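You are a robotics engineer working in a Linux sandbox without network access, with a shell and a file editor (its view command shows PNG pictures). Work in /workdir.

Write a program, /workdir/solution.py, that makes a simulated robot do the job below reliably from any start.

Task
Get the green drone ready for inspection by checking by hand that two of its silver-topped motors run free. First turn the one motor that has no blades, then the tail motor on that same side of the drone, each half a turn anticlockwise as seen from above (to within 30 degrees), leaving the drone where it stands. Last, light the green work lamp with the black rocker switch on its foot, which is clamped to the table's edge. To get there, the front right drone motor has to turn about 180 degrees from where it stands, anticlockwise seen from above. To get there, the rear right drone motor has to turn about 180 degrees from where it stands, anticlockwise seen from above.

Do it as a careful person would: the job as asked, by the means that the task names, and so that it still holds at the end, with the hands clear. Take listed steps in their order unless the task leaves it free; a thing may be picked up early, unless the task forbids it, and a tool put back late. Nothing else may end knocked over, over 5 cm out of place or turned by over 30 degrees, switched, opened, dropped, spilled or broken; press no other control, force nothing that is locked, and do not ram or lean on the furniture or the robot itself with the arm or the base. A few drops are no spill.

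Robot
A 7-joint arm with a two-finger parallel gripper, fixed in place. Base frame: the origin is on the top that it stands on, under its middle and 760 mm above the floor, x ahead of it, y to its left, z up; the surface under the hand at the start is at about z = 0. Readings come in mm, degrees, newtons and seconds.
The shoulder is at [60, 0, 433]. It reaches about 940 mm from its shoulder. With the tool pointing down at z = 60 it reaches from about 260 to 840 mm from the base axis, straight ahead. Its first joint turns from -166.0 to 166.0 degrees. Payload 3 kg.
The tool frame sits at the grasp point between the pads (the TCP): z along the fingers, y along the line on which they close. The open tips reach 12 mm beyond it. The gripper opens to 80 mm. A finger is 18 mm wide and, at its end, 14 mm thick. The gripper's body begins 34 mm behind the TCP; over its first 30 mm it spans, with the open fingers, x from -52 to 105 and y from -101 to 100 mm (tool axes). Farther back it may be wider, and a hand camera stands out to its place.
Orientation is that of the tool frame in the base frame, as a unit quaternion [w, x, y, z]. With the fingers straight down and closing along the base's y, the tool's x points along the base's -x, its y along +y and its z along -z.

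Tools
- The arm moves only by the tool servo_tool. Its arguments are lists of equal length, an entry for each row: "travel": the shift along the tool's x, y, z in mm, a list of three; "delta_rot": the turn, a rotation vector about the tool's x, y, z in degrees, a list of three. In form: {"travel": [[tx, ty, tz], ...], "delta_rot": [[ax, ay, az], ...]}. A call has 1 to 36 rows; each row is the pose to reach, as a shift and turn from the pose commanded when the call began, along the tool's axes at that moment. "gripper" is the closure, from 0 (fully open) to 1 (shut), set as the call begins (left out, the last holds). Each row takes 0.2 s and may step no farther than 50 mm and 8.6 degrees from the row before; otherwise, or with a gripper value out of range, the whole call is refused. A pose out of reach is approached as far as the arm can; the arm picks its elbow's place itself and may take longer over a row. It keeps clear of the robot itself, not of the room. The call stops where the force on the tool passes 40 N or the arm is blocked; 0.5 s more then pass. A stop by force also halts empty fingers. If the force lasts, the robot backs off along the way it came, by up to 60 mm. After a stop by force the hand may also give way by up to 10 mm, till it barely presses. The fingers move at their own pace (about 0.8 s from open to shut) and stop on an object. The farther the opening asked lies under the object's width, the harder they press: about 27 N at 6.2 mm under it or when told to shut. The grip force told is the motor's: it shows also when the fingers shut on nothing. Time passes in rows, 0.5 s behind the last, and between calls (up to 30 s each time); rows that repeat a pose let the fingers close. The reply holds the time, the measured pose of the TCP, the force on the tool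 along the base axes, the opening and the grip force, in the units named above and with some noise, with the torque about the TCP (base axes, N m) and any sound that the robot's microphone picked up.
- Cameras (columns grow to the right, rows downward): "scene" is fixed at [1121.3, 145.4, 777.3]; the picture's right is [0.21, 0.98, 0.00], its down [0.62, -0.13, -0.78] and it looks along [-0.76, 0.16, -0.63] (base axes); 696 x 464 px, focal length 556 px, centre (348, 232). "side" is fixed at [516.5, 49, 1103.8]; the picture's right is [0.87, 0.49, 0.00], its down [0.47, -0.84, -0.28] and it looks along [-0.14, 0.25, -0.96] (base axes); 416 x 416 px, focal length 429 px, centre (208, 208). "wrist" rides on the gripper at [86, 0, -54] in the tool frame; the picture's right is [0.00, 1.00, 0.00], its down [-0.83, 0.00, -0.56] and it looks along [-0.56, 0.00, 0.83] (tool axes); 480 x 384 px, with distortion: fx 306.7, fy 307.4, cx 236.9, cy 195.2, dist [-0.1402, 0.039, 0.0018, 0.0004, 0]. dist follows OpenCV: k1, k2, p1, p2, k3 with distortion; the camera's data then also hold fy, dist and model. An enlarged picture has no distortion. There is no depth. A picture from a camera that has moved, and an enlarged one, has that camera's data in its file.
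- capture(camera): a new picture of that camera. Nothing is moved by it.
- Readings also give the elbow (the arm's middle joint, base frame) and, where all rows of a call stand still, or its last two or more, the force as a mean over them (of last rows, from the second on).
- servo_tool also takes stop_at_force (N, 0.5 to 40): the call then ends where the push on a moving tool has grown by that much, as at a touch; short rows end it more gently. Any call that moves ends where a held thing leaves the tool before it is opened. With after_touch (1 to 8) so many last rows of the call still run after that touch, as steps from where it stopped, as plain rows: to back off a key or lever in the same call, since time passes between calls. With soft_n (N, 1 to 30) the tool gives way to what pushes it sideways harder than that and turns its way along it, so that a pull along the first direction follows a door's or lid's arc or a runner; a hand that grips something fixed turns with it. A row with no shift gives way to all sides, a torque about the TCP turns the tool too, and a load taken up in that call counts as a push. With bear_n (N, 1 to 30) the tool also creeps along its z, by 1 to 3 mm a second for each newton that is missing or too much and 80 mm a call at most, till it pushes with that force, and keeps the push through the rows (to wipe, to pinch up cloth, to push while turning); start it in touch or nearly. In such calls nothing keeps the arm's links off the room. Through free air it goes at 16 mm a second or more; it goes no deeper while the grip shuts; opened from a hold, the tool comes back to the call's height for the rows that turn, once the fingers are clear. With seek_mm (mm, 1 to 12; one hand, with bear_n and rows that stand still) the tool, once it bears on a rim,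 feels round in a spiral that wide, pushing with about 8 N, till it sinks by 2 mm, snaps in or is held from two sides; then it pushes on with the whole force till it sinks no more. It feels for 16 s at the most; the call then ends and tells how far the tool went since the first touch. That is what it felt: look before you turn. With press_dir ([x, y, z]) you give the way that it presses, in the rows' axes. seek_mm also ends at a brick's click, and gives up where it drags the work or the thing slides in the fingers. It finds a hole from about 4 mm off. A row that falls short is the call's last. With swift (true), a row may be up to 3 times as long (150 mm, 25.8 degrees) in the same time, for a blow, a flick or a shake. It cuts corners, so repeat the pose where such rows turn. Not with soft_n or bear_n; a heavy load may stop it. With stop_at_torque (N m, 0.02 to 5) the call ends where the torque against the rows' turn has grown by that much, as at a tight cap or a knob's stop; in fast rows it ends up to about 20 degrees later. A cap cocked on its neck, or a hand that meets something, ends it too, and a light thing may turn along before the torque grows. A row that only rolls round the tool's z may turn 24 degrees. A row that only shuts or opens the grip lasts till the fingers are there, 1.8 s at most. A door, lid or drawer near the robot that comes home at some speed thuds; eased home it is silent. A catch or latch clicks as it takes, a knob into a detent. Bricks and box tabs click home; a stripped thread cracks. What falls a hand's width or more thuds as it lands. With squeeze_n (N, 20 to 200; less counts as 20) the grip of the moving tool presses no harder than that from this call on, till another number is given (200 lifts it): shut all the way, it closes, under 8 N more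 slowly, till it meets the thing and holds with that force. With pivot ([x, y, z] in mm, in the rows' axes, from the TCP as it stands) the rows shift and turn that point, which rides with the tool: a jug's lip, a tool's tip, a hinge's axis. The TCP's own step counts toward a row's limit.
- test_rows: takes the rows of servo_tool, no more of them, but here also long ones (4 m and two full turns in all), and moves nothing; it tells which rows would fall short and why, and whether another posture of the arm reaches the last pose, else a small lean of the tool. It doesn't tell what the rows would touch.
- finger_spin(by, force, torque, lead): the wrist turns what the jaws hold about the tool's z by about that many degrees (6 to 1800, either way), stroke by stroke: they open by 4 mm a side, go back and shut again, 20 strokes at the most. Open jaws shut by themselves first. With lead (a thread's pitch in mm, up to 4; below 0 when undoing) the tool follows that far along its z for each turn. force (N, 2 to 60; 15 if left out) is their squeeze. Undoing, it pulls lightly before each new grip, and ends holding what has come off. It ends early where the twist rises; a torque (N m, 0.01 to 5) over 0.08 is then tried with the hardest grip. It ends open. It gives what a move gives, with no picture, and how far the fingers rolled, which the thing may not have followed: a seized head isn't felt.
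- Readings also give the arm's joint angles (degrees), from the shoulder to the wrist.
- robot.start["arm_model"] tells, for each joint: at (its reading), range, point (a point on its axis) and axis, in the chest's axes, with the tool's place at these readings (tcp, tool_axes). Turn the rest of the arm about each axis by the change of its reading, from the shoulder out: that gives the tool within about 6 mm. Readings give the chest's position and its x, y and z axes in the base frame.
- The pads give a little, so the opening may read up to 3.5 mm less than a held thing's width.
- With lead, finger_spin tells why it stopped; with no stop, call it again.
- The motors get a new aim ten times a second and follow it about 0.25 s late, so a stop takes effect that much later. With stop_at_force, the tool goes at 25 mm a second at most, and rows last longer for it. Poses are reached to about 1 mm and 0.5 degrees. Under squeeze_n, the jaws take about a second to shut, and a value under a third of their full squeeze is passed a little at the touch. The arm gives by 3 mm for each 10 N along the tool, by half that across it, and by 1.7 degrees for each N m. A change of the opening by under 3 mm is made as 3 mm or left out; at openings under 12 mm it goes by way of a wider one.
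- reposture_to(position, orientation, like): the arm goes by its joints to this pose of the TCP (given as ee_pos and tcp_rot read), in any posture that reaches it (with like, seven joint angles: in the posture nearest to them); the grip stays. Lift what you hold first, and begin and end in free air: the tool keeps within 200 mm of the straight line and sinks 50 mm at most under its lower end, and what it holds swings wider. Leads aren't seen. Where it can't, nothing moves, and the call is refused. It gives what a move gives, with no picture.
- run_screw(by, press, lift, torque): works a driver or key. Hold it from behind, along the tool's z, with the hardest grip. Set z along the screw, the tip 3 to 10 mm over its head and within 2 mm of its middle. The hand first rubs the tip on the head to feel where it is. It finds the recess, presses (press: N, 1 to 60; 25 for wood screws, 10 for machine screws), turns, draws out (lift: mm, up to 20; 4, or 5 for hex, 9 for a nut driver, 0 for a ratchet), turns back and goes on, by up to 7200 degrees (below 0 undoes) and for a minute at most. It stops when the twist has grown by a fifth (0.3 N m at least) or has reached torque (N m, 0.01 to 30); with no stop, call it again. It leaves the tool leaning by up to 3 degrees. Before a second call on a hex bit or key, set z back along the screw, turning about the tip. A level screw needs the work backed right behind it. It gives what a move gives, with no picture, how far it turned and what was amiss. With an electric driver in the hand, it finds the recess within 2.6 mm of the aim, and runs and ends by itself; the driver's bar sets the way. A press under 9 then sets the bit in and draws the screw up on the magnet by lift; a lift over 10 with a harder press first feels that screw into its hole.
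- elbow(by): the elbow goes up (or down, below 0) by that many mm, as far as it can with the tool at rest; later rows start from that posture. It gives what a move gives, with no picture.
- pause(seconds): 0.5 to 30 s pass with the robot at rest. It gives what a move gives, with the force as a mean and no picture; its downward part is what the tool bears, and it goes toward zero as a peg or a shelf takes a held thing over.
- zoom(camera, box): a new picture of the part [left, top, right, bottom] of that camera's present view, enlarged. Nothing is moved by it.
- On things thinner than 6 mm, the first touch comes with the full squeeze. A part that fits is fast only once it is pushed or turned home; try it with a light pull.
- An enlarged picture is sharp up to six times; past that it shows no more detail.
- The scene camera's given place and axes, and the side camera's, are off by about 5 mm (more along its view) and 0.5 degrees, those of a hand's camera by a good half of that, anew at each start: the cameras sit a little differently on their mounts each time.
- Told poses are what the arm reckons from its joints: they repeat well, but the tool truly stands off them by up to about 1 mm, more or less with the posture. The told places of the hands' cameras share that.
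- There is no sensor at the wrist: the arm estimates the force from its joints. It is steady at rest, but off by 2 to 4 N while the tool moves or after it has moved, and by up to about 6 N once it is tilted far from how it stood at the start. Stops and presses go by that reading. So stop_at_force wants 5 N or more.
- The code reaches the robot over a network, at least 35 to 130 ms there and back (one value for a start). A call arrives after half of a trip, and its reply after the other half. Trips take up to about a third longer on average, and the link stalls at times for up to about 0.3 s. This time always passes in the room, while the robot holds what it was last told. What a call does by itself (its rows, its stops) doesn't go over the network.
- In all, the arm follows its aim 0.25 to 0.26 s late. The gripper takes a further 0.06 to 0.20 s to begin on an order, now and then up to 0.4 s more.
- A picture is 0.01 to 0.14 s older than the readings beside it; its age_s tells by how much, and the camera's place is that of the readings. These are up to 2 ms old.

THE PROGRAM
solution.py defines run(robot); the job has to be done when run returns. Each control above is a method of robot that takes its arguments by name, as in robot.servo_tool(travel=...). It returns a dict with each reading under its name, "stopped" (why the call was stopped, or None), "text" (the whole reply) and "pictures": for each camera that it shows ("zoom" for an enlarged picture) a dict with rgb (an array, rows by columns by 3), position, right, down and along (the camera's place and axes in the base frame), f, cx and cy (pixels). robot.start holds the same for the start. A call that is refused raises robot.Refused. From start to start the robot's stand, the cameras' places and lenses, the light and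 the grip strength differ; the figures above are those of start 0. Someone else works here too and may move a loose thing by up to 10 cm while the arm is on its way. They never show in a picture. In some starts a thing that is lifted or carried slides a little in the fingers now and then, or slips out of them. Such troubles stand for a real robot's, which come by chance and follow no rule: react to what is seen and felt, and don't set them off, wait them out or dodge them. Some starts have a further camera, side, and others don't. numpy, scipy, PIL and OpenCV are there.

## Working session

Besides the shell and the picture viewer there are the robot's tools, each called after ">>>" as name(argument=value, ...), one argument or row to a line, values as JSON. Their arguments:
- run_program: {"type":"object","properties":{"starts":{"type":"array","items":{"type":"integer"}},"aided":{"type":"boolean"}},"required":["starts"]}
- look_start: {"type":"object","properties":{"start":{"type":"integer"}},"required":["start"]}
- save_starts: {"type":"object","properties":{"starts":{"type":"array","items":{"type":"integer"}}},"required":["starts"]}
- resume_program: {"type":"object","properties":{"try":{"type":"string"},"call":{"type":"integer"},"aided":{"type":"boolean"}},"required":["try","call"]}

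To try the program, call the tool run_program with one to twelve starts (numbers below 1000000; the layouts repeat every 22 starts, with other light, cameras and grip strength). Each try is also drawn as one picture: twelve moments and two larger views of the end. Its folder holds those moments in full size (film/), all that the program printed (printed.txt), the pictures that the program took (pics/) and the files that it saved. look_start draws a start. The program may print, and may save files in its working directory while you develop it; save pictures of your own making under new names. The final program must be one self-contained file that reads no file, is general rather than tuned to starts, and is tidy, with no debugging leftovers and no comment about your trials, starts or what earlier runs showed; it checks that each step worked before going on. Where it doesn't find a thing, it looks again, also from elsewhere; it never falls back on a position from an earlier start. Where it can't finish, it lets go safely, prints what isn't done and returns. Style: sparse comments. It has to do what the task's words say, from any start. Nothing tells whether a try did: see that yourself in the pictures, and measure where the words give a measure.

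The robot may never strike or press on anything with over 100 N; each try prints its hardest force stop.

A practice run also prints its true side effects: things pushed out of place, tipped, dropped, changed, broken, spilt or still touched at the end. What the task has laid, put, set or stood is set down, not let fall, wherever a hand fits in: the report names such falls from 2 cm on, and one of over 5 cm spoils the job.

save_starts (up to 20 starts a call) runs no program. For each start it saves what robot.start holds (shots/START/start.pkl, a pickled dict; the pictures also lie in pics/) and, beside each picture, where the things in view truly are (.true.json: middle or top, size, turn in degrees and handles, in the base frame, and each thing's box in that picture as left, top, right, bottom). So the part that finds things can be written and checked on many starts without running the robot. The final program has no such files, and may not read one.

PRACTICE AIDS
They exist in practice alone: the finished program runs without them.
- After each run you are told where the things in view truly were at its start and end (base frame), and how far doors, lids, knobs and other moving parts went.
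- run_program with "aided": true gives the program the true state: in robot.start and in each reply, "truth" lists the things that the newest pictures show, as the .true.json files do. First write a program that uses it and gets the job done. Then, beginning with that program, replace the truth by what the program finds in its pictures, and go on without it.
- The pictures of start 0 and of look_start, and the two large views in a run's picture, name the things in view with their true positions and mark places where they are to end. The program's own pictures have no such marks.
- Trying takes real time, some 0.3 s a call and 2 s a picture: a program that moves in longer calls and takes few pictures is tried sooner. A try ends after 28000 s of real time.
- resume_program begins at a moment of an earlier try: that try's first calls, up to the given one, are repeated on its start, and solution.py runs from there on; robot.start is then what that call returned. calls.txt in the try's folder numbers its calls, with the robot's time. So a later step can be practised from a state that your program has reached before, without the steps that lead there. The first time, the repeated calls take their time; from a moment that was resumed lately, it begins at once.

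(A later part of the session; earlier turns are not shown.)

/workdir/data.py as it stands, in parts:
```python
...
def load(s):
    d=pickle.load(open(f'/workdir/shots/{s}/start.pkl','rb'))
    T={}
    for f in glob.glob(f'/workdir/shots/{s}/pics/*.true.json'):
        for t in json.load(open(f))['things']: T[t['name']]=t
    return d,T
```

>>> run_program(
  starts=[1,14],
  aided=true,
)

```text
start 1: the program ran to its end; ended at 123 s after 103 calls; force stops 0; side effects: none; picture: runs/010_start1/film.png
truly, at the start (base frame, mm): front right drone motor middle [445.0, -2.0, 48.0], turned to 0.0 degrees (shut 0.0, open 360.0); rear right drone motor middle [482.0, -120.0, 34.0], turned to 0.0 degrees (shut 0.0, open 360.0); work lamp switch middle [570.0, 560.0, 28.0], turned to -0.0 degrees (shut 0.0, open 20.0); yaw stick middle [245.0, 275.0, 50.0], turned to -0.0 degrees (shut 0.0, open 25.0); blue pry stick middle [454.0, 153.0, 3.0], turned 99.0 degrees; black usb plug middle [539.0, 242.0, 4.0], turned 130.0 degrees; dusting brush middle [355.0, 360.0, 8.0], turned -87.0 degrees; green work lamp plug middle [573.0, 400.0, 58.0], turned -90.0 degrees; pen middle [425.0, 370.0, 5.0], turned -98.0 degrees; small black plug middle [472.0, 122.0, 3.0], turned -155.0 degrees; black usb lead middle [536.0, 167.0, 2.0]; white usb plug middle [463.0, 99.0, 4.0], turned 15.0 degrees; small screwdriver middle [490.0, 95.0, 4.0], turned 24.0 degrees; white usb lead middle [426.0, 71.0, 7.0]; small white plug middle [444.0, 78.0, 3.0], turned -41.0 degrees; throttle stick middle [231.0, 390.0, 50.0], turned to -0.0 degrees (shut 0.0, open 25.0)
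truly, at the end (base frame, mm): front right drone motor middle [446.0, -1.0, 48.0], turned to 179.8 degrees (shut 0.0, open 360.0); rear right drone motor middle [482.0, -120.0, 34.0], turned to 178.7 degrees (shut 0.0, open 360.0); work lamp switch middle [570.0, 560.0, 28.0], turned to 20.0 degrees (shut 0.0, open 20.0); green work lamp plug middle [573.0, 400.0, 58.0], turned -90.0 degrees; green work lamp cord middle [547.0, 452.0, 6.0]; rubber stamp middle [380.0, 490.0, 39.0], turned -10.0 degrees; pen middle [425.0, 370.0, 5.0], turned -98.0 degrees; ink pad middle [420.0, 600.0, 8.0], turned -90.0 degrees; dusting brush middle [355.0, 360.0, 8.0], turned -87.0 degrees; black usb plug middle [539.0, 242.0, 4.0], turned 130.0 degrees; throttle stick middle [231.0, 390.0, 50.0], turned to -0.0 degrees (shut 0.0, open 25.0); service card middle [250.0, 580.0, 0.0], turned -86.0 degrees; drone remote middle [225.0, 331.0, 16.0], turned -83.0 degrees; yaw stick middle [245.0, 275.0, 50.0], turned to -0.0 degrees (shut 0.0, open 25.0); remote's POWER button middle [186.0, 382.0, 33.0], slid to -0.0 (shut 0.0, open 2.0); remote's MOTORS button middle [190.0, 354.0, 33.0], slid to -0.0 (shut 0.0, open 2.0)
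truly, parts that move: front right drone motor turns from 0 (shut) to 360 (open) degrees: 0 at the start, 0 to 179.8 on the way, 179.8 at the end; rear right drone motor turns from 0 (shut) to 360 (open) degrees: 0 at the start, -1 to 178.7 on the way, 178.7 at the end; work lamp switch turns from 0 (shut) to 20 (open) degrees: -0 at the start, -0 to 20 on the way, 20 at the end; yaw stick turns from 0 (shut) to 25 (open) degrees: -0 at the start, -0 to -0 on the way, -0 at the end; throttle stick turns from 0 (shut) to 25 (open) degrees: -0 at the start, -0 to -0 on the way, -0 at the end; remote's PHOTO button slides from 0 (shut) to 2 (open) mm: -0 at the start, -0 to -0 on the way, -0 at the end; remote's COMPASS button slides from 0 (shut) to 2 (open) mm: -0 at the start, -0 to -0 on the way, -0 at the end; remote's LEVEL button slides from 0 (shut) to 2 (open) mm: -0 at the start, -0 to -0 on the way, -0 at the end
None
turned 76.3 [476.2, -116.8, 45.2] [-0.2  0.5  0.1] [-85.9, 66.5, 54.0, 133.6, -96.6, 48.5, -115.5] sw 55 [-1.0, 1.1, 1.6] 15.7 None
open 78.1 [476.5, -117.2, 44.9] [ 0.1  0.1 -0.2] [-85.9, 66.5, 54.0, 133.5, -96.6, 48.5, -115.5] sw 55 [-0.8, 0.1, 1.4] 29.7 None
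pre 87.0 [476.4, -117.3, 62.7] [-0.   0.1 -0.2] [-87.6, 64.8, 56.3, 135.2, -94.5, 49.1, 63.8] sw 55 [-2.5, -0.3, 4.0] 29.7 None
down 88.4 [476.7, -117.2, 45.3] [0.2 0.2 0.2] [-85.9, 66.4, 53.9, 133.5, -96.5, 48.2, 64.6] sw 55 [-1.2, -0.6, 2.3] 29.7 None
grip 90.3 [476.8, -117.3, 45.3] [0.3 0.1 0.2] [-85.8, 66.4, 54.0, 133.4, -95.8, 48.4, 63.6] sw 55 [1.8, -0.9, 3.3] 15.7 None
turned 93.3 [479.7, -125.4, 45.3] [-0.1 -0.1  0.2] [-84.3, 64.1, 52.3, 132.6, -94.3, 45.6, -26.8] sw 51 [-1.0, 0.6, 3.1] 15.7 None
open 95.1 [479.7, -125.4, 45.3] [-0.1 -0.1  0.2] [-84.3, 64.1, 52.3, 132.6, -94.3, 45.6, -26.8] sw 51 [-1.3, 0.6, 2.5] 29.7 None
unwound 100.8 [482.4, -120.0, 88.0] [ 0.3 -0.1  0. ] [-87.2, 59.5, 57.9, 136.2, -88.1, 46.9, -5.5] sw 51 [-0.6, -0.5, 3.5] 29.7 None
up 102.2 [482.1, -119.4, 187.6] [ 0.1  0.2 -0.3] [-98.8, 50.9, 74.8, 142.4, -73.2, 51.4, -13.0] sw 49 [-0.3, 0.6, 3.0] 79.9 None
way 109.7 [439.5, 410.0, 198.4] [-0.4  0.   0.3] [-28.1, 73.1, 78.1, 125.1, -90.9, 64.3, 51.9] sw 70 [0.5, -0.6, 2.0] 79.9 None
view 111.4 [495.3, 484.4, 138.5] [ 0.2 -0.5  0.4] [-15.5, 81.0, 70.0, 108.5, -104.6, 55.3, 54.0] sw 72 [0.5, -2.0, 1.4] 79.9 None
pre 113.2 [518.4, 560.3, 117.1] [0.1 0.4 0.2] [-4.9, 84.4, 62.8, 95.2, -128.1, 36.7, 86.5] sw 68 [1.1, -0.3, 1.8] 79.9 None
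above 115.1 [550.4, 597.7, 70.8] [-0.  -0.3 -0. ] [9.3, 86.0, 52.7, 75.5, -119.5, 26.0, 84.5] sw 58 [-0.8, -2.6, 0.2] 79.9 None
press 118.7 [550.6, 598.3, 54.7] [0. 0. 0.] [12.4, 85.8, 48.6, 72.5, -118.3, 23.1, 86.4] sw 54 [0.1, -2.5, 1.9] 79.9 stopped in row 14: the force on the tool changed by as much as was asked; the commanded pose now lies on the row's line, as far along as the tool got
['heard: click', "stopped in row 14: the force on the tool changed by as much as was asked; the commanded pose now lies on the row's line, as far along as the tool got"] ['stopped', 'text', 'time_s', 'ee_pos', 'tcp_rot', 'wrist_force', 'ft_torque', 'opening', 'grip_force', 'joint angles', 'elbow', "joints allow a turn about the tool's z of", 'chest position', 'chest axes', 'heard', 'stopped in row 14', 'truth', 'pictures']
view 122.5 [495.3, 483.8, 137.7] [ 0.2 -0.9 -0.2] [-3.0, 60.0, 51.3, 107.9, -88.0, 34.2, 57.0] sw 44 [0.7, -0.5, 0.5] 79.9 None

start 14: the program ran to its end; ended at 123 s after 104 calls; force stops 0; side effects: none; picture: runs/010_start14/film.png
truly, at the start (base frame, mm): front right drone motor middle [445.0, 48.0, 48.0], turned to 0.0 degrees (shut 0.0, open 360.0); rear right drone motor middle [482.0, -70.0, 34.0], turned to 0.0 degrees (shut 0.0, open 360.0); work lamp switch middle [570.0, 610.0, 28.0], turned to -0.0 degrees (shut 0.0, open 20.0); green work lamp plug middle [573.0, 450.0, 58.0], turned -90.0 degrees; yaw stick middle [245.0, 325.0, 50.0], turned to -0.0 degrees (shut 0.0, open 25.0); dusting brush middle [355.0, 410.0, 8.0], turned -87.0 degrees; pen middle [425.0, 420.0, 5.0], turned -98.0 degrees; throttle stick middle [231.0, 440.0, 50.0], turned to -0.0 degrees (shut 0.0, open 25.0); black usb plug middle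 [539.0, 292.0, 4.0], turned 130.0 degrees; blue pry stick middle [454.0, 203.0, 3.0], turned 99.0 degrees; camera tilt slider middle [215.0, 395.0, 36.0], slid to 0.0 (shut 0.0, open 32.0); rubber stamp middle [380.0, 540.0, 39.0], turned -10.0 degrees; remote's PHOTO button middle [200.0, 321.0, 33.0], slid to -0.0 (shut 0.0, open 2.0); remote's COMPASS button middle [197.0, 349.0, 33.0], slid to -0.0 (shut 0.0, open 2.0); black usb lead middle [536.0, 217.0, 2.0]; small black plug middle [472.0, 172.0, 3.0], turned -155.0 degrees
truly, at the end (base frame, mm): front right drone motor middle [446.0, 49.0, 48.0], turned to 179.8 degrees (shut 0.0, open 360.0); work lamp switch middle [570.0, 610.0, 28.0], turned to 20.0 degrees (shut 0.0, open 20.0); green work lamp plug middle [573.0, 450.0, 58.0], turned -90.0 degrees; green work lamp cord middle [548.0, 502.0, 6.0]; rubber stamp middle [380.0, 540.0, 39.0], turned -10.0 degrees; pen middle [425.0, 420.0, 5.0], turned -98.0 degrees; ink pad middle [420.0, 650.0, 8.0], turned -90.0 degrees; dusting brush middle [355.0, 410.0, 8.0], turned -87.0 degrees; black usb plug middle [539.0, 292.0, 4.0], turned 130.0 degrees; throttle stick middle [231.0, 440.0, 50.0], turned to -0.0 degrees (shut 0.0, open 25.0); service card middle [250.0, 630.0, 0.0], turned -86.0 degrees; camera tilt slider middle [215.0, 395.0, 36.0], slid to 0.0 (shut 0.0, open 32.0); drone remote middle [225.0, 381.0, 16.0], turned -83.0 degrees; yaw stick middle [245.0, 325.0, 50.0], turned to -0.0 degrees (shut 0.0, open 25.0); black usb lead middle [536.0, 217.0, 2.0]; remote's MOTORS button middle [190.0, 404.0, 33.0], slid to -0.0 (shut 0.0, open 2.0)
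truly, parts that move: front right drone motor turns from 0 (shut) to 360 (open) degrees: 0 at the start, -0.6 to 179.8 on the way, 179.8 at the end; rear right drone motor turns from 0 (shut) to 360 (open) degrees: 0 at the start, -3.7 to 176.4 on the way, 176.4 at the end; work lamp switch turns from 0 (shut) to 20 (open) degrees: -0 at the start, -0 to 20 on the way, 20 at the end; yaw stick turns from 0 (shut) to 25 (open) degrees: -0 at the start, -0 to -0 on the way, -0 at the end; throttle stick turns from 0 (shut) to 25 (open) degrees: -0 at the start, -0 to -0 on the way, -0 at the end; camera tilt slider slides from 0 (shut) to 32 (open) mm: 0 at the start, 0 to 0 on the way, 0 at the end; remote's PHOTO button slides from 0 (shut) to 2 (open) mm: -0 at the start, -0 to -0 on the way, -0 at the end; remote's COMPASS button slides from 0 (shut) to 2 (open) mm: -0 at the start, -0 to -0 on the way, -0 at the end
 15.6 None
turned 77.0 [476.8, -67.6, 44.6] [ 0.3 -0.1 -0.2] [-80.0, 65.8, 53.6, 135.0, -97.2, 48.1, -108.2] sw 54 [-1.8, 0.2, 0.1] 15.6 None
open 78.5 [476.9, -67.6, 44.6] [ 0.4 -0.1 -0.2] [-80.0, 65.8, 53.6, 135.0, -97.2, 48.1, -108.1] sw 54 [-1.3, 0.0, 0.0] 29.6 None
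pre 87.4 [476.6, -67.5, 62.9] [ 0.1 -0.  -0.1] [-82.7, 65.0, 56.6, 136.9, -96.0, 49.5, 70.9] sw 55 [-1.2, 1.5, 0.6] 29.6 None
down 88.8 [476.3, -67.0, 45.2] [-0.1  0.3  0.2] [-81.0, 66.6, 54.2, 135.3, -98.2, 48.7, 71.9] sw 55 [-1.4, 2.0, 1.1] 29.6 None
grip 90.9 [476.4, -67.1, 45.2] [-0.   0.2  0.2] [-80.9, 66.7, 54.2, 135.1, -97.5, 48.9, 71.3] sw 55 [-1.1, 1.8, 1.4] 15.6 None
turned 93.9 [480.3, -75.2, 45.1] [ 0.4 -0.   0. ] [-78.8, 63.6, 52.2, 134.3, -95.5, 45.4, -19.3] sw 51 [-0.7, 0.1, 2.2] 15.6 None
open 95.4 [480.3, -75.2, 45.1] [ 0.4 -0.   0. ] [-78.8, 63.6, 52.2, 134.3, -95.5, 45.4, -19.3] sw 51 [-1.1, 0.2, 1.9] 29.6 None
unwound 101.5 [481.9, -69.9, 88.1] [-0.  -0.2  0.1] [-81.6, 58.3, 57.6, 138.1, -89.3, 45.9, 2.2] sw 50 [-0.5, 0.1, 0.7] 29.6 None
up 104.0 [481.3, -69.3, 187.6] [-0.5  0.3 -0.3] [-96.9, 60.6, 78.5, 143.9, -80.2, 60.0, -3.3] sw 59 [-1.4, -0.2, 0.9] 79.9 None
way 110.3 [438.8, 460.0, 198.1] [-0.9  0.   0.1] [-18.2, 69.8, 74.8, 117.7, -86.7, 61.4, 53.1] sw 65 [-0.3, 0.6, 2.4] 79.9 None
view 112.1 [494.4, 534.9, 138.3] [-0.5 -0.1  0.2] [-5.4, 78.4, 66.7, 100.0, -99.5, 52.4, 54.5] sw 67 [-0.3, -0.3, 1.6] 79.9 None
pre 113.8 [517.3, 610.5, 117.4] [-0.8  0.5  0.4] [4.0, 85.5, 62.0, 85.6, -123.5, 35.7, 84.8] sw 67 [0.6, -1.0, 2.9] 79.9 None
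above 115.6 [550.0, 647.4, 70.9] [-0.3 -0.5  0. ] [20.0, 88.1, 49.1, 62.7, -108.0, 23.6, 78.4] sw 54 [-1.2, -1.2, 2.1] 79.9 None
press 119.5 [549.9, 648.9, 55.0] [0. 0. 0.] [23.0, 88.8, 45.5, 59.3, -105.8, 21.8, 78.8] sw 50 [0.3, -0.8, 2.7] 79.9 stopped in row 15: the force on the tool changed by as much as was asked; the commanded pose now lies on the row's line, as far along as the tool got
['heard: click', "stopped in row 15: the force on the tool changed by as much as was asked; the commanded pose now lies on the row's line, as far along as the tool got"] ['stopped', 'text', 'time_s', 'ee_pos', 'tcp_rot', 'wrist_force', 'ft_torque', 'opening', 'grip_force', 'joint angles', 'elbow', "joints allow a turn about the tool's z of", 'chest position', 'chest axes', 'heard', 'stopped in row 15', 'truth', 'pictures']
view 123.2 [496.3, 533.4, 137.1] [ 1.  -1.2 -0.7] [5.3, 62.1, 49.1, 99.7, -82.0, 35.2, 53.9] sw 43 [-0.6, -0.5, 0.1] 79.9 None
```

```bash
cd /workdir && ls && cat p_head.py p_arm.py ex4.py
```

```text
S.npy
carve.py
data.py
ex1.py
ex2.py
ex3.py
ex4.py
kin.py
lib0.py
mont.py
ov.py
p_arm.py
p_head.py
pic.py
pics
runs
shots
solution.py
start0
summ.py
t1.py
t2.py
t3.py
t4.py
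v
"""Turn the drone's bare motor and the tail motor behind it half a turn, then light the work lamp."""
import cv2
import numpy as np
from scipy.optimize import least_squares
from scipy.spatial.transform import Rotation

UP = np.array([0.0, 0.0, 1.0])


class Failed(Exception):
    pass


# ---------------------------------------------------------------- geometry

def wrap(angle, period=360.0):
    return (angle + period / 2) % period - period / 2


def unit(heading):
    return np.array([np.cos(np.radians(heading)), np.sin(np.radians(heading)), 0.0])


def bearing(v):
    return float(np.degrees(np.arctan2(v[1], v[0])))


def turn(axis, degrees):
    return Rotation.from_rotvec(np.asarray(axis, float) * degrees, degrees=True).as_matrix()


def rotvec(rot):
    return Rotation.from_matrix(rot).as_rotvec(degrees=True)


def pointing_down(heading, lean=0.0, roll=0.0):
    """Tool axes with the hand camera facing along heading and the tips swung that way by lean."""
    return turn(UP, heading) @ turn([0, 1, 0], 180 - lean) @ turn(UP, roll)


def project(pic, points):
    d = np.asarray(points, float) - pic["position"]
    z = d @ pic["along"]
    z = np.where(z > 1, z, np.nan)
    x, y = d @ pic["right"] / z, d @ pic["down"] / z
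    if pic.get("dist") is not None:
        k1, k2, p1, p2, k3 = pic["dist"]
        r2 = x * x + y * y
        g = np.where(r2 < 2, 1 + r2 * (k1 + r2 * (k2 + r2 * k3)), np.nan)
        x, y = (x * g + 2 * p1 * x * y + p2 * (r2 + 2 * x * x),
                y * g + p1 * (r2 + 2 * y * y) + 2 * p2 * x * y)
    uv = np.stack([pic["cx"] + pic["f"] * x, pic["cy"] + pic.get("fy", pic["f"]) * y], -1)
    return np.nan_to_num(uv, nan=-1e4)


# ---------------------------------------------------------------- the arm

class Arm:
    def __init__(self, robot):
        self.robot = robot
        self.state = robot.start
        model = robot.start["arm_model"]
        chest = np.array(robot.start["chest axes"]).T
        origin = np.array(robot.start["chest position"])
        self.zero = np.array(model["at"])
        self.low, self.high = np.array(model["range"]).T
        self.points = np.array(model["point"]) @ chest.T + origin
        self.axes = np.array(model["axis"]) @ chest.T
        self.tcp = chest @ model["tcp"] + origin
        self.tool = Rotation.from_matrix(chest @ np.array(model["tool_axes"]).T).as_matrix()
        self.shoulder = self.points[1] * [1, 1, 0]
        self.wrist_middle = (self.low[6] + self.high[6]) / 2
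        self.aim = self.pos, self.rot
        self.side = 1

    @property
    def pos(self):
        return np.array(self.state["ee_pos"], float)

    @property
    def rot(self):
        w, x, y, z = self.state["tcp_rot"]
        return Rotation.from_quat([x, y, z, w]).as_matrix()

    @property
    def joints(self):
        return np.array(self.state["joint angles"], float)

    def azimuth(self, point):
        return bearing(point - self.shoulder)

    def forward(self, joints):
        rot, shift, points = np.eye(3), np.zeros(3), []
        for point, axis, change in zip(self.points, self.axes, joints - self.zero):
            points.append(rot @ point + shift)
            step = turn(axis, change)
            shift, rot = shift + rot @ (point - step @ point), rot @ step
        return rot @ self.tcp + shift, rot @ self.tool, points

    def swivel(self, joints):
        """How far the elbow is swung to the right about the line from shoulder to wrist."""
        points = self.forward(joints)[2]
        line, elbow = points[4] - points[1], points[3] - points[1]
        right = np.cross(line, UP)
        above = np.cross(right, line) / np.linalg.norm(line)
        return np.degrees(np.arctan2(elbow @ right, elbow @ above))

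    def posture(self, pos, rot, swivel, seed):
        def misfit(joints):
            p, r, _ = self.forward(joints)
            off = rotvec(r @ rot.T)
            return np.r_[p - pos, 5 * off, 0.2 * (self.swivel(joints) - swivel), 0.002 * (joints - seed)]
        low, high = self.low + 2, self.high - 2
        return least_squares(misfit, np.clip(seed, low + 0.1, high - 0.1), bounds=(low, high)).x

    def follow(self, poses, **options):
        """Runs through the poses; False if the arm was stopped or fell short."""
        for first in range(0, len(poses), 36):
            (pos, rot), part = self.aim, poses[first:first + 36]
            self.state = self.robot.servo_tool(
                travel=[(rot.T @ (p - pos)).tolist() for p, _ in part],
                delta_rot=[rotvec(rot.T @ r).tolist() for _, r in part], **options)
            pos, rot = part[-1]
            off, askew = self.pos - pos, rotvec(rot.T @ self.rot)
            if self.state["stopped"] or np.linalg.norm(off) > 5 or np.linalg.norm(askew) > 3:
                self.aim = self.pos, self.rot
                return False
            # The commanded pose is never told, so the record of it is drawn toward the readings.
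            self.aim = pos + 0.25 * off, rot @ turn(askew, 0.25)
        return True

    def travel(self, poses, **options):
        if not self.follow(poses + poses[-1:], **options):
            raise Failed("the arm did not get to %s (%s)" % (np.round(poses[-1][0]), self.state["stopped"]))

    def line(self, pos, rot=None, step=35.0):
        start, axes = self.aim
        swing = np.zeros(3) if rot is None else rotvec(axes.T @ rot)
        rows = int(max(np.linalg.norm(pos - start) / step, np.linalg.norm(swing) / 7.5)) + 1
        return [(start + (pos - start) * k / rows, axes @ turn(swing, k / rows)) for k in range(1, rows + 1)]

    def move(self, pos, rot=None, step=35.0, **options):
        self.travel(self.line(pos, rot, step), **options)

    def glide(self, pos, rot, **options):
        """A long move, in short legs, with the elbow kept down."""
        poses = self.line(pos, rot)
        for first in range(0, len(poses), 4):
            self.lower_elbow()
            self.travel(poses[first:first + 4], **options)

    def twist(self, heading):
        """How far the last joint would be from the middle of its range, hand upright, at this heading."""
        now = bearing(self.rot[:, 1]) - 90
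        return wrap(self.joints[6] - self.wrist_middle + now - heading)

    def roll_to(self, heading):
        """Rolls the upright hand to a heading, by the way round that the wrist allows."""
        pos, rot = self.aim
        by = self.joints[6] - self.wrist_middle - self.twist(heading)
        rows = int(abs(by) / 7.5) + 1
        self.travel([(pos, turn(UP, by * k / rows) @ rot) for k in range(1, rows + 1)])

    def grip(self, opening, **options):
        self.state = self.robot.servo_tool(travel=[[0, 0, 0]] * 4, delta_rot=[[0, 0, 0]] * 4,
                                           gripper=1 - opening / 80, **options)

    def lower_elbow(self):
        """Swings the elbow out to self.side in small steps, with the tool at rest."""
        (pos, rot), side = self.aim, self.side
        x, y, z, w = Rotation.from_matrix(rot).as_quat()
        for _ in range(6):
            now, seed = side * self.swivel(self.joints), self.joints
            if now > 50:
                return
            if now < 15:
                seed[:3] = self.azimuth(pos) - 85 * side, 20, 85 * side
                seed[4], seed[6] = -40 * side, seed[6] + 25 * side
            like = self.posture(pos, rot, side * min(max(now, 0) + 22, 65), seed)
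            self.state = self.robot.reposture_to(position=pos.tolist(), orientation=[w, x, y, z],
                                                 like=like.tolist())
            if self.state["stopped"]:
                break
        raise Failed("the elbow could not be swung aside")


def run(robot):
    import pickle
    np.set_printoptions(precision=1,suppress=True,linewidth=200)
    a = Arm(robot)
    T = {t['name']: t for t in robot.start['truth']}
    fr = np.array(T['front right drone motor']['pivot']); rr = fr+[37,-117.7,-14]
    sw = np.array(T['work lamp switch']['centre']); dy = sw[1]-660
    log=[]
    def rep(tag):
        l=a.state
        print(tag, l['time_s'], l['ee_pos'], a.pos-a.aim[0], l['joint angles'], 'sw', round(a.swivel(a.joints)), l['wrist_force'], l['opening'], l['stopped'])
    def keep(tag,z,k):
        log.append(dict(tag=tag,pic=z['pictures'][k],pos=a.pos,rot=a.rot,truth=z.get('truth'),keys=list(z))); return z['pictures'][k]
    def cap(tag,cam='wrist'):
        return keep(tag,robot.capture(camera=cam),cam)
    def zoom(tag, P, half, cam='wrist'):
        c = cap(tag+'_full',cam)
        u, v = project(c, P); h,w=c['rgb'].shape[:2]
        u=np.clip(u,half,w-half); v=np.clip(v,half,h-half)
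        keep(tag,robot.zoom(camera=cam, box=[int(u - half), int(v - half), int(u + half), int(v + half)]),'zoom')
    az=a.azimuth(a.pos)
    a.move(a.shoulder+335*unit(az)+235*UP); rep('hub')
    for az2 in (45,a.azimuth(fr+[-61,-69,0])):
        h=bearing(a.rot[:,1])-90; n=int(max(abs(az2-az),abs(az2-h))/5)+1
        a.travel([(a.shoulder+335*unit(az+(az2-az)*k/n)+235*UP,pointing_down(h+(az2-h)*k/n)) for k in range(1,n+1)]); rep('hub2'); az=az2
        cap('hub')
    zoom('foot',sw,40,'scene')
    a.move(a.shoulder+380*unit(az2)+235*UP)
    a.lower_elbow(); rep('swing')
    R=pointing_down(az2,-30)
    a.glide(fr*[1,1,0]+[-61,-69,300]-R@[86,0,-54],R); rep('survey'); cap('survey')
    a.glide(fr+50*UP,pointing_down(az2),gripper=1-30/80)
    for m in (fr,rr):
        if m is rr: a.move(fr+60*UP); a.roll_to(a.twist(0)); a.glide(rr+60*UP,a.aim[1]); a.move(m+50*UP)
        h0=a.twist(0)-90
        for k in (2,1,0) if m is fr else ():
            a.roll_to(h0+90*k if m is fr else 72+180); rep('look'); zoom('fr' if m is fr else 'rr',m,55)
        for k in range(2):
            h=(a.twist(0)-45) if m is fr else min((68+90*k,248+90*k),key=lambda h:abs(a.twist(h+45)))
            a.lower_elbow(); a.roll_to(h)
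            if m is rr: zoom('rr',m,55)
            off=unit(68+90*k)*(6 if m is rr else 0)
            a.move(m+off+25*UP,pointing_down(h)); rep('pre')
            ok=a.follow(a.line(m+off+7*UP,pointing_down(h),5),stop_at_force=8); rep('down')
            a.grip(0,squeeze_n=20); rep('grip')
            p,R=a.aim
            a.follow([(p-off+turn(UP,90*i/12)@off,R@turn(UP,-90*i/12)) for i in range(1,13)]); rep('turned')
            a.grip(30); rep('open')
            a.move(a.aim[0]+20*UP,step=10); a.move(m+50*UP); zoom('fr' if m is fr else 'rr',m,55)
    a.roll_to(a.twist(0)); zoom('rr',m,55); a.roll_to(45); zoom('rr',m,55); rep('unwound')
    a.glide(rr+150*UP,pointing_down(45),gripper=0); rep('up')
    a.glide(sw+[-130,-150,170],pointing_down(45,10)); rep('way'); zoom('way',sw,55)
    a.glide(sw+[-75,-75,110],pointing_down(45,20)); rep('view'); zoom('view',sw,45); cap('dark','scene')
    R=pointing_down(50,40,20); c=np.array([577,660+dy,31.]); p=c-R@[9,-51,12]
    a.move(p-50*unit(50)+60*UP,R); rep('pre'); zoom('pre',sw,45)
    a.move(p+14*UP,R,step=15); rep('above')
    a.follow(a.line(p-7*UP,R,1.5),stop_at_force=10); rep('press'); print(a.state['text'].split('\n')[-2:], list(a.state))
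    a.move(p+14*UP,R); a.move(p-50*unit(50)+60*UP,R); zoom('pre_on',sw,45)
    a.move(sw+[-75,-75,110],pointing_down(45,20)); rep('view'); zoom('view_on',sw,45); cap('lit','scene')
    pickle.dump(log,open('log.pkl','wb'))
```

```bash
cd /workdir && cat data.py pic.py mont.py && ls runs runs/010_start1 runs/010_start1/pics && ls shots | head -50 && ls shots/0 shots/0/pics
```

```text
import pickle,json,glob,numpy as np
def load(s):
    d=pickle.load(open(f'/workdir/shots/{s}/start.pkl','rb'))
    T={}
    for f in glob.glob(f'/workdir/shots/{s}/pics/*.true.json'):
        for t in json.load(open(f))['things']: T[t['name']]=t
    return d,T
import json,numpy as np
from PIL import Image
def pic(path):
    c={k:(np.array(v,float) if isinstance(v,list) else v) for k,v in json.load(open(path+'.json')).items()}
    c['rgb']=np.array(Image.open(path+'.png').convert('RGB')); return c
def ray(c,u,v):
    d=c['along']+c['right']*(u-c['cx'])/c['f']+c['down']*(v-c['cy'])/c.get('fy',c['f']); return d/np.linalg.norm(d)
def tri(obs):
    A=np.zeros((3,3));b=np.zeros(3)
    for c,u,v in obs:
        d=ray(c,u,v);M=np.eye(3)-np.outer(d,d);A+=M;b+=M@c['position']
    P=np.linalg.solve(A,b)
    return P,[round(float(np.linalg.norm(np.cross(P-c['position'],ray(c,u,v)))),1) for c,u,v in obs]
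def atz(c,u,v,z):
    d=ray(c,u,v); return c['position']+d*(z-c['position'][2])/d[2]
import sys,numpy as np
from PIL import Image
out,cols=sys.argv[1],int(sys.argv[2]); fs=sys.argv[3:]
ims=[Image.open(f).convert('RGB') for f in fs]
w=max(i.width for i in ims);h=max(i.height for i in ims)
rows=(len(ims)+cols-1)//cols
M=Image.new('RGB',(w*cols,h*rows))
for k,i in enumerate(ims): M.paste(i,((k%cols)*w,(k//cols)*h))
M.save(out)
runs:
003_start0
004_start0
005_start0
006_start0
007_start0
008_start1
008_start14
009_start1
010_start1
010_start14

runs/010_start1:
calls.txt
film
film.png
log.pkl
pics
printed.txt
solution.py

runs/010_start1/pics:
000_scene.json
000_scene.png
000_side.json
000_side.png
000_wrist.json
000_wrist.png
003_wrist.json
003_wrist.png
006_wrist.json
006_wrist.png
007_scene.json
007_scene.png
008_zoom.json
008_zoom.png
015_wrist.json
015_wrist.png
020_wrist.json
020_wrist.png
021_zoom.json
021_zoom.png
023_wrist.json
023_wrist.png
024_zoom.json
024_zoom.png
027_wrist.json
027_wrist.png
028_zoom.json
028_zoom.png
039_wrist.json
039_wrist.png
040_zoom.json
040_zoom.png
051_wrist.json
051_wrist.png
052_zoom.json
052_zoom.png
061_wrist.json
061_wrist.png
062_zoom.json
062_zoom.png
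071_wrist.json
071_wrist.png
072_zoom.json
072_zoom.png
075_wrist.json
075_wrist.png
076_zoom.json
076_zoom.png
085_wrist.json
085_wrist.png
086_zoom.json
086_zoom.png
089_wrist.json
089_wrist.png
090_zoom.json
090_zoom.png
092_wrist.json
092_wrist.png
093_zoom.json
093_zoom.png
101_wrist.json
101_wrist.png
102_zoom.json
102_zoom.png
105_wrist.json
105_wrist.png
106_zoom.json
106_zoom.png
107_scene.json
107_scene.png
109_wrist.json
109_wrist.png
110_zoom.json
110_zoom.png
116_wrist.json
116_wrist.png
117_zoom.json
117_zoom.png
119_wrist.json
119_wrist.png
120_zoom.json
120_zoom.png
121_scene.json
121_scene.png
0
1
10
11
12
13
14
15
16
17
18
19
2
20
21
22
23
24
25
26
27
28
29
3
30
31
32
33
34
35
36
37
38
39
4
5
6
7
8
9
shots/0:
pics
start.pkl

shots/0/pics:
000_scene.json
000_scene.png
000_scene.true.json
000_side.json
000_side.png
000_side.true.json
000_wrist.json
000_wrist.png
000_wrist.true.json
```

```bash
cd /workdir && python3 -c "
import pickle
for r in ('010_start1','010_start14'):
    L=pickle.load(open(f'runs/{r}/log.pkl','rb'))
    print([(i,l['tag']) for i,l in enumerate(L)])
print(L[0]['pic'].keys(), L[3]['pic'].keys())
print(L[0]['truth'])
"; cd runs/010_start1/pics; python3 ../../../mont.py ../../../v/a.png 3 003_wrist.png 006_wrist.png 015_wrist.png 008_zoom.png 101_wrist.png 105_wrist.png 102_zoom.png 106_zoom.png 120_zoom.png
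```

```text
[(0, 'hub'), (1, 'hub'), (2, 'foot_full'), (3, 'foot'), (4, 'survey'), (5, 'fr_full'), (6, 'fr'), (7, 'fr_full'), (8, 'fr'), (9, 'fr_full'), (10, 'fr'), (11, 'fr_full'), (12, 'fr'), (13, 'fr_full'), (14, 'fr'), (15, 'rr_full'), (16, 'rr'), (17, 'rr_full'), (18, 'rr'), (19, 'rr_full'), (20, 'rr'), (21, 'rr_full'), (22, 'rr'), (23, 'rr_full'), (24, 'rr'), (25, 'rr_full'), (26, 'rr'), (27, 'way_full'), (28, 'way'), (29, 'view_full'), (30, 'view'), (31, 'dark'), (32, 'pre_full'), (33, 'pre'), (34, 'pre_on_full'), (35, 'pre_on'), (36, 'view_on_full'), (37, 'view_on'), (38, 'lit')]
[(0, 'hub'), (1, 'hub'), (2, 'foot_full'), (3, 'foot'), (4, 'survey'), (5, 'fr_full'), (6, 'fr'), (7, 'fr_full'), (8, 'fr'), (9, 'fr_full'), (10, 'fr'), (11, 'fr_full'), (12, 'fr'), (13, 'fr_full'), (14, 'fr'), (15, 'rr_full'), (16, 'rr'), (17, 'rr_full'), (18, 'rr'), (19, 'rr_full'), (20, 'rr'), (21, 'rr_full'), (22, 'rr'), (23, 'rr_full'), (24, 'rr'), (25, 'rr_full'), (26, 'rr'), (27, 'way_full'), (28, 'way'), (29, 'view_full'), (30, 'view'), (31, 'dark'), (32, 'pre_full'), (33, 'pre'), (34, 'pre_on_full'), (35, 'pre_on'), (36, 'view_on_full'), (37, 'view_on'), (38, 'lit')]
dict_keys(['position', 'right', 'down', 'along', 'f', 'cx', 'cy', 'fy', 'dist', 'model', 'age_s', 'rgb']) dict_keys(['position', 'right', 'down', 'along', 'f', 'cx', 'cy', 'age_s', 'rgb'])
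[{'name': 'front right drone motor', 'centre': [445.0, 48.0, 48.0], 'moves': 'turns', 'axis': [0.0, 0.0, 1.0], 'pivot': [445.0, 48.0, 52.0], 'now': 0.0, 'shut_open': [0.0, 360.0]}, {'name': 'rear right drone motor', 'centre': [482.0, -70.0, 34.0], 'moves': 'turns', 'axis': [0.0, 0.0, 1.0], 'pivot': [482.0, -70.0, 38.0], 'now': 0.0, 'shut_open': [0.0, 360.0]}, {'name': 'work lamp switch', 'centre': [570.0, 610.0, 28.0], 'handles': [[563.0, 610.0, 29.0], [576.0, 610.0, 31.0]], 'moves': 'turns', 'axis': [0.0, 1.0, 0.0], 'pivot': [570.0, 610.0, 26.0], 'now': -0.0, 'shut_open': [0.0, 20.0]}, {'name': 'yaw stick', 'centre': [245.0, 325.0, 50.0], 'handles': [[245.0, 325.0, 52.0]], 'moves': 'turns', 'axis': [0.99, 0.12, 0.0], 'pivot': [245.0, 325.0, 31.0], 'now': -0.0, 'shut_open': [0.0, 25.0]}, {'name': "remote's PHOTO button", 'centre': [200.0, 321.0, 33.0], 'handles': [[200.0, 321.0, 34.0]], 'moves': 'slides', 'axis': [0.0, 0.0, -1.0], 'now': -0.0, 'shut_open': [0.0, 2.0]}, {'name': "remote's COMPASS button", 'centre': [197.0, 349.0, 33.0], 'handles': [[197.0, 349.0, 34.0]], 'moves': 'slides', 'axis': [0.0, 0.0, -1.0], 'now': -0.0, 'shut_open': [0.0, 2.0]}, {'name': "remote's LEVEL button", 'centre': [193.0, 377.0, 33.0], 'handles': [[193.0, 377.0, 34.0]], 'moves': 'slides', 'axis': [0.0, 0.0, -1.0], 'now': -0.0, 'shut_open': [0.0, 2.0]}, {'name': 'camera tilt slider', 'centre': [215.0, 395.0, 36.0], 'handles': [[215.0, 395.0, 37.0]], 'moves': 'slides', 'axis': [0.12, -0.99, 0.0], 'now': 0.0, 'shut_open': [0.0, 32.0]}, {'name': 'drone remote', 'centre': [225.0, 381.0, 16.0], 'size': [170.0, 115.0, 31.0], 'yaw': -83.0, 'tilt': 0, 'foot_top_z': [0.0, 31.0]}, {'name': 'throttle stick', 'centre': [231.0, 440.0, 50.0], 'handles': [[231.0, 440.0, 52.0]], 'moves': 'turns', 'axis': [-0.12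, 0.99, 0.0], 'pivot': [231.0, 440.0, 31.0], 'now': -0.0, 'shut_open': [0.0, 25.0]}, {'name': 'blue pry stick', 'centre': [454.0, 203.0, 3.0], 'size': [82.0, 8.0, 5.0], 'yaw': 99.0, 'tilt': 0, 'foot_top_z': [0.0, 5.0]}, {'name': "remote's MOTORS button", 'centre': [190.0, 404.0, 33.0], 'handles': [[190.0, 404.0, 34.0]], 'moves': 'slides', 'axis': [0.0, 0.0, -1.0], 'now': -0.0, 'shut_open': [0.0, 2.0]}, {'name': 'white usb lead', 'centre': [426.0, 121.0, 7.0], 'corners': [[455.0, 131.0, 9.0], [398.0, 162.0, 2.0], [406.0, 90.0, 7.0], [448.0, 68.0, 2.0]], 'top_z': 16.0}, {'name': 'dusting brush', 'centre': [355.0, 410.0, 8.0], 'size': [220.0, 51.0, 17.0], 'yaw': -87.0, 'tilt': 0, 'foot_top_z': [0.0, 17.0], 'handles': [[352.0, 474.0, 8.0]]}, {'name': 'small white plug', 'centre': [444.0, 128.0, 3.0], 'size': [30.0, 10.0, 6.0], 'yaw': -41.0, 'tilt': 1, 'foot_top_z': [0.0, 7.0]}, {'name': 'white usb plug', 'centre': [463.0, 149.0, 4.0], 'size': [45.0, 17.0, 8.0], 'yaw': 15.0, 'tilt': 0, 'foot_top_z': [0.0, 8.0]}]
```

View /workdir/v/a.png

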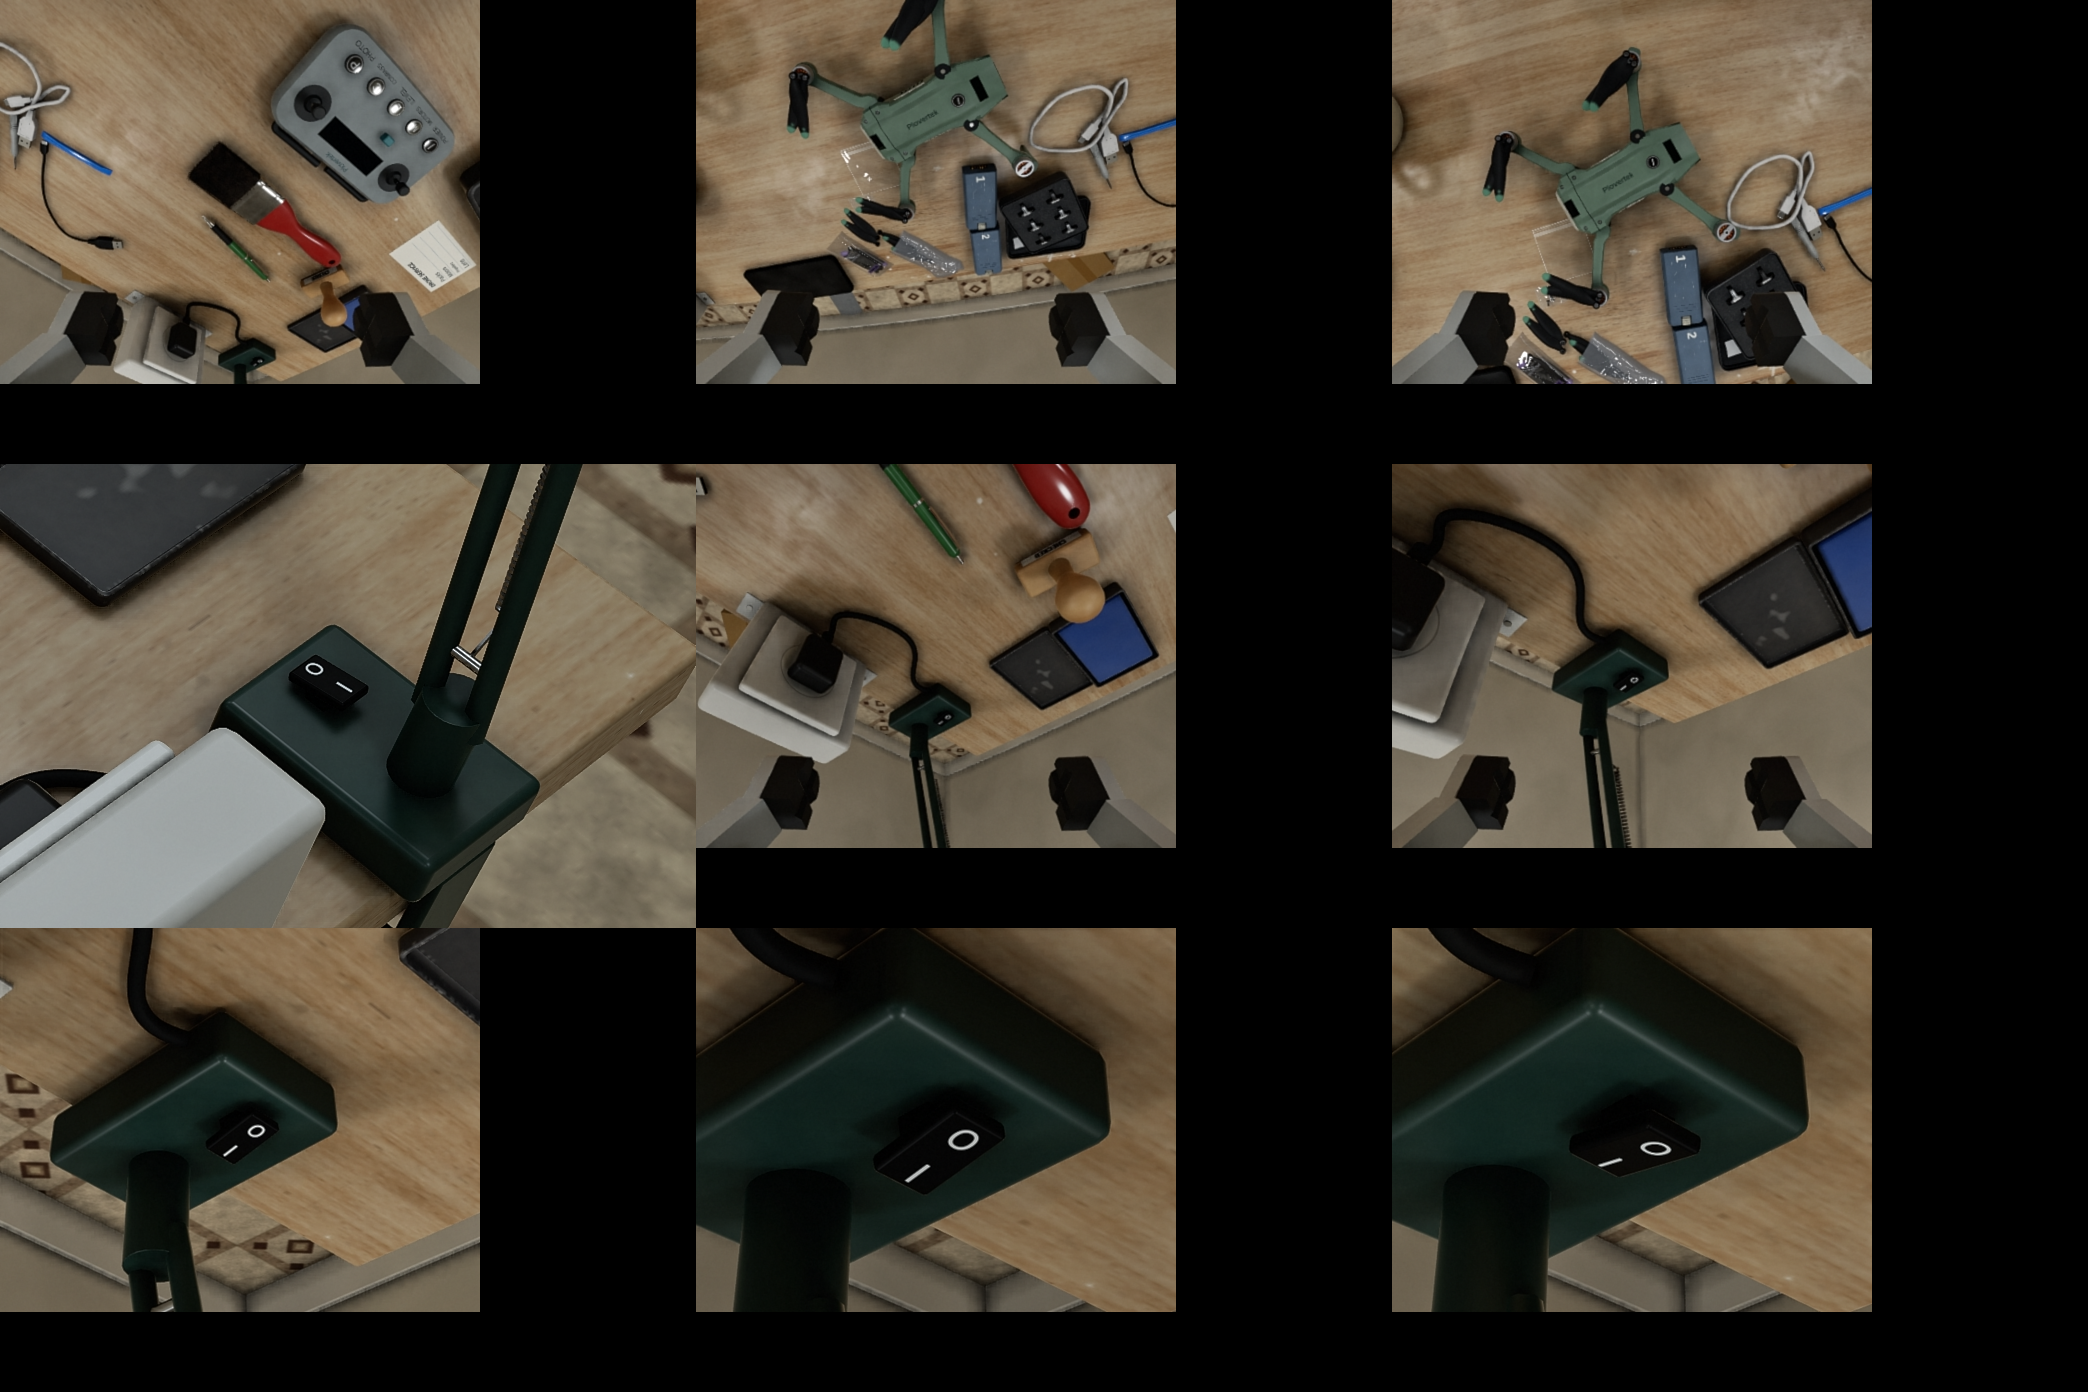

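```bash
cd /workdir && python3 -c "
from PIL import Image, ImageDraw
import numpy as np
M=Image.new('RGB',(8*240,5*192))
for s in range(40):
    i=Image.open(f'shots/{s}/pics/000_wrist.png').convert('RGB').resize((240,192))
    ImageDraw.Draw(i).text((3,3),str(s),fill=(255,255,0))
    M.paste(i,((s%8)*240,(s//8)*192))
M.save('v/a.png')
M=Image.new('RGB',(8*261,5*174))
for s in range(40):
    i=Image.open(f'shots/{s}/pics/000_scene.png').convert('RGB').resize((261,174))
    ImageDraw.Draw(i).text((3,3),str(s),fill=(255,255,0))
    M.paste(i,((s%8)*261,(s//8)*174))
M.save('v/b.png')
"
```

```text
(no output)
```

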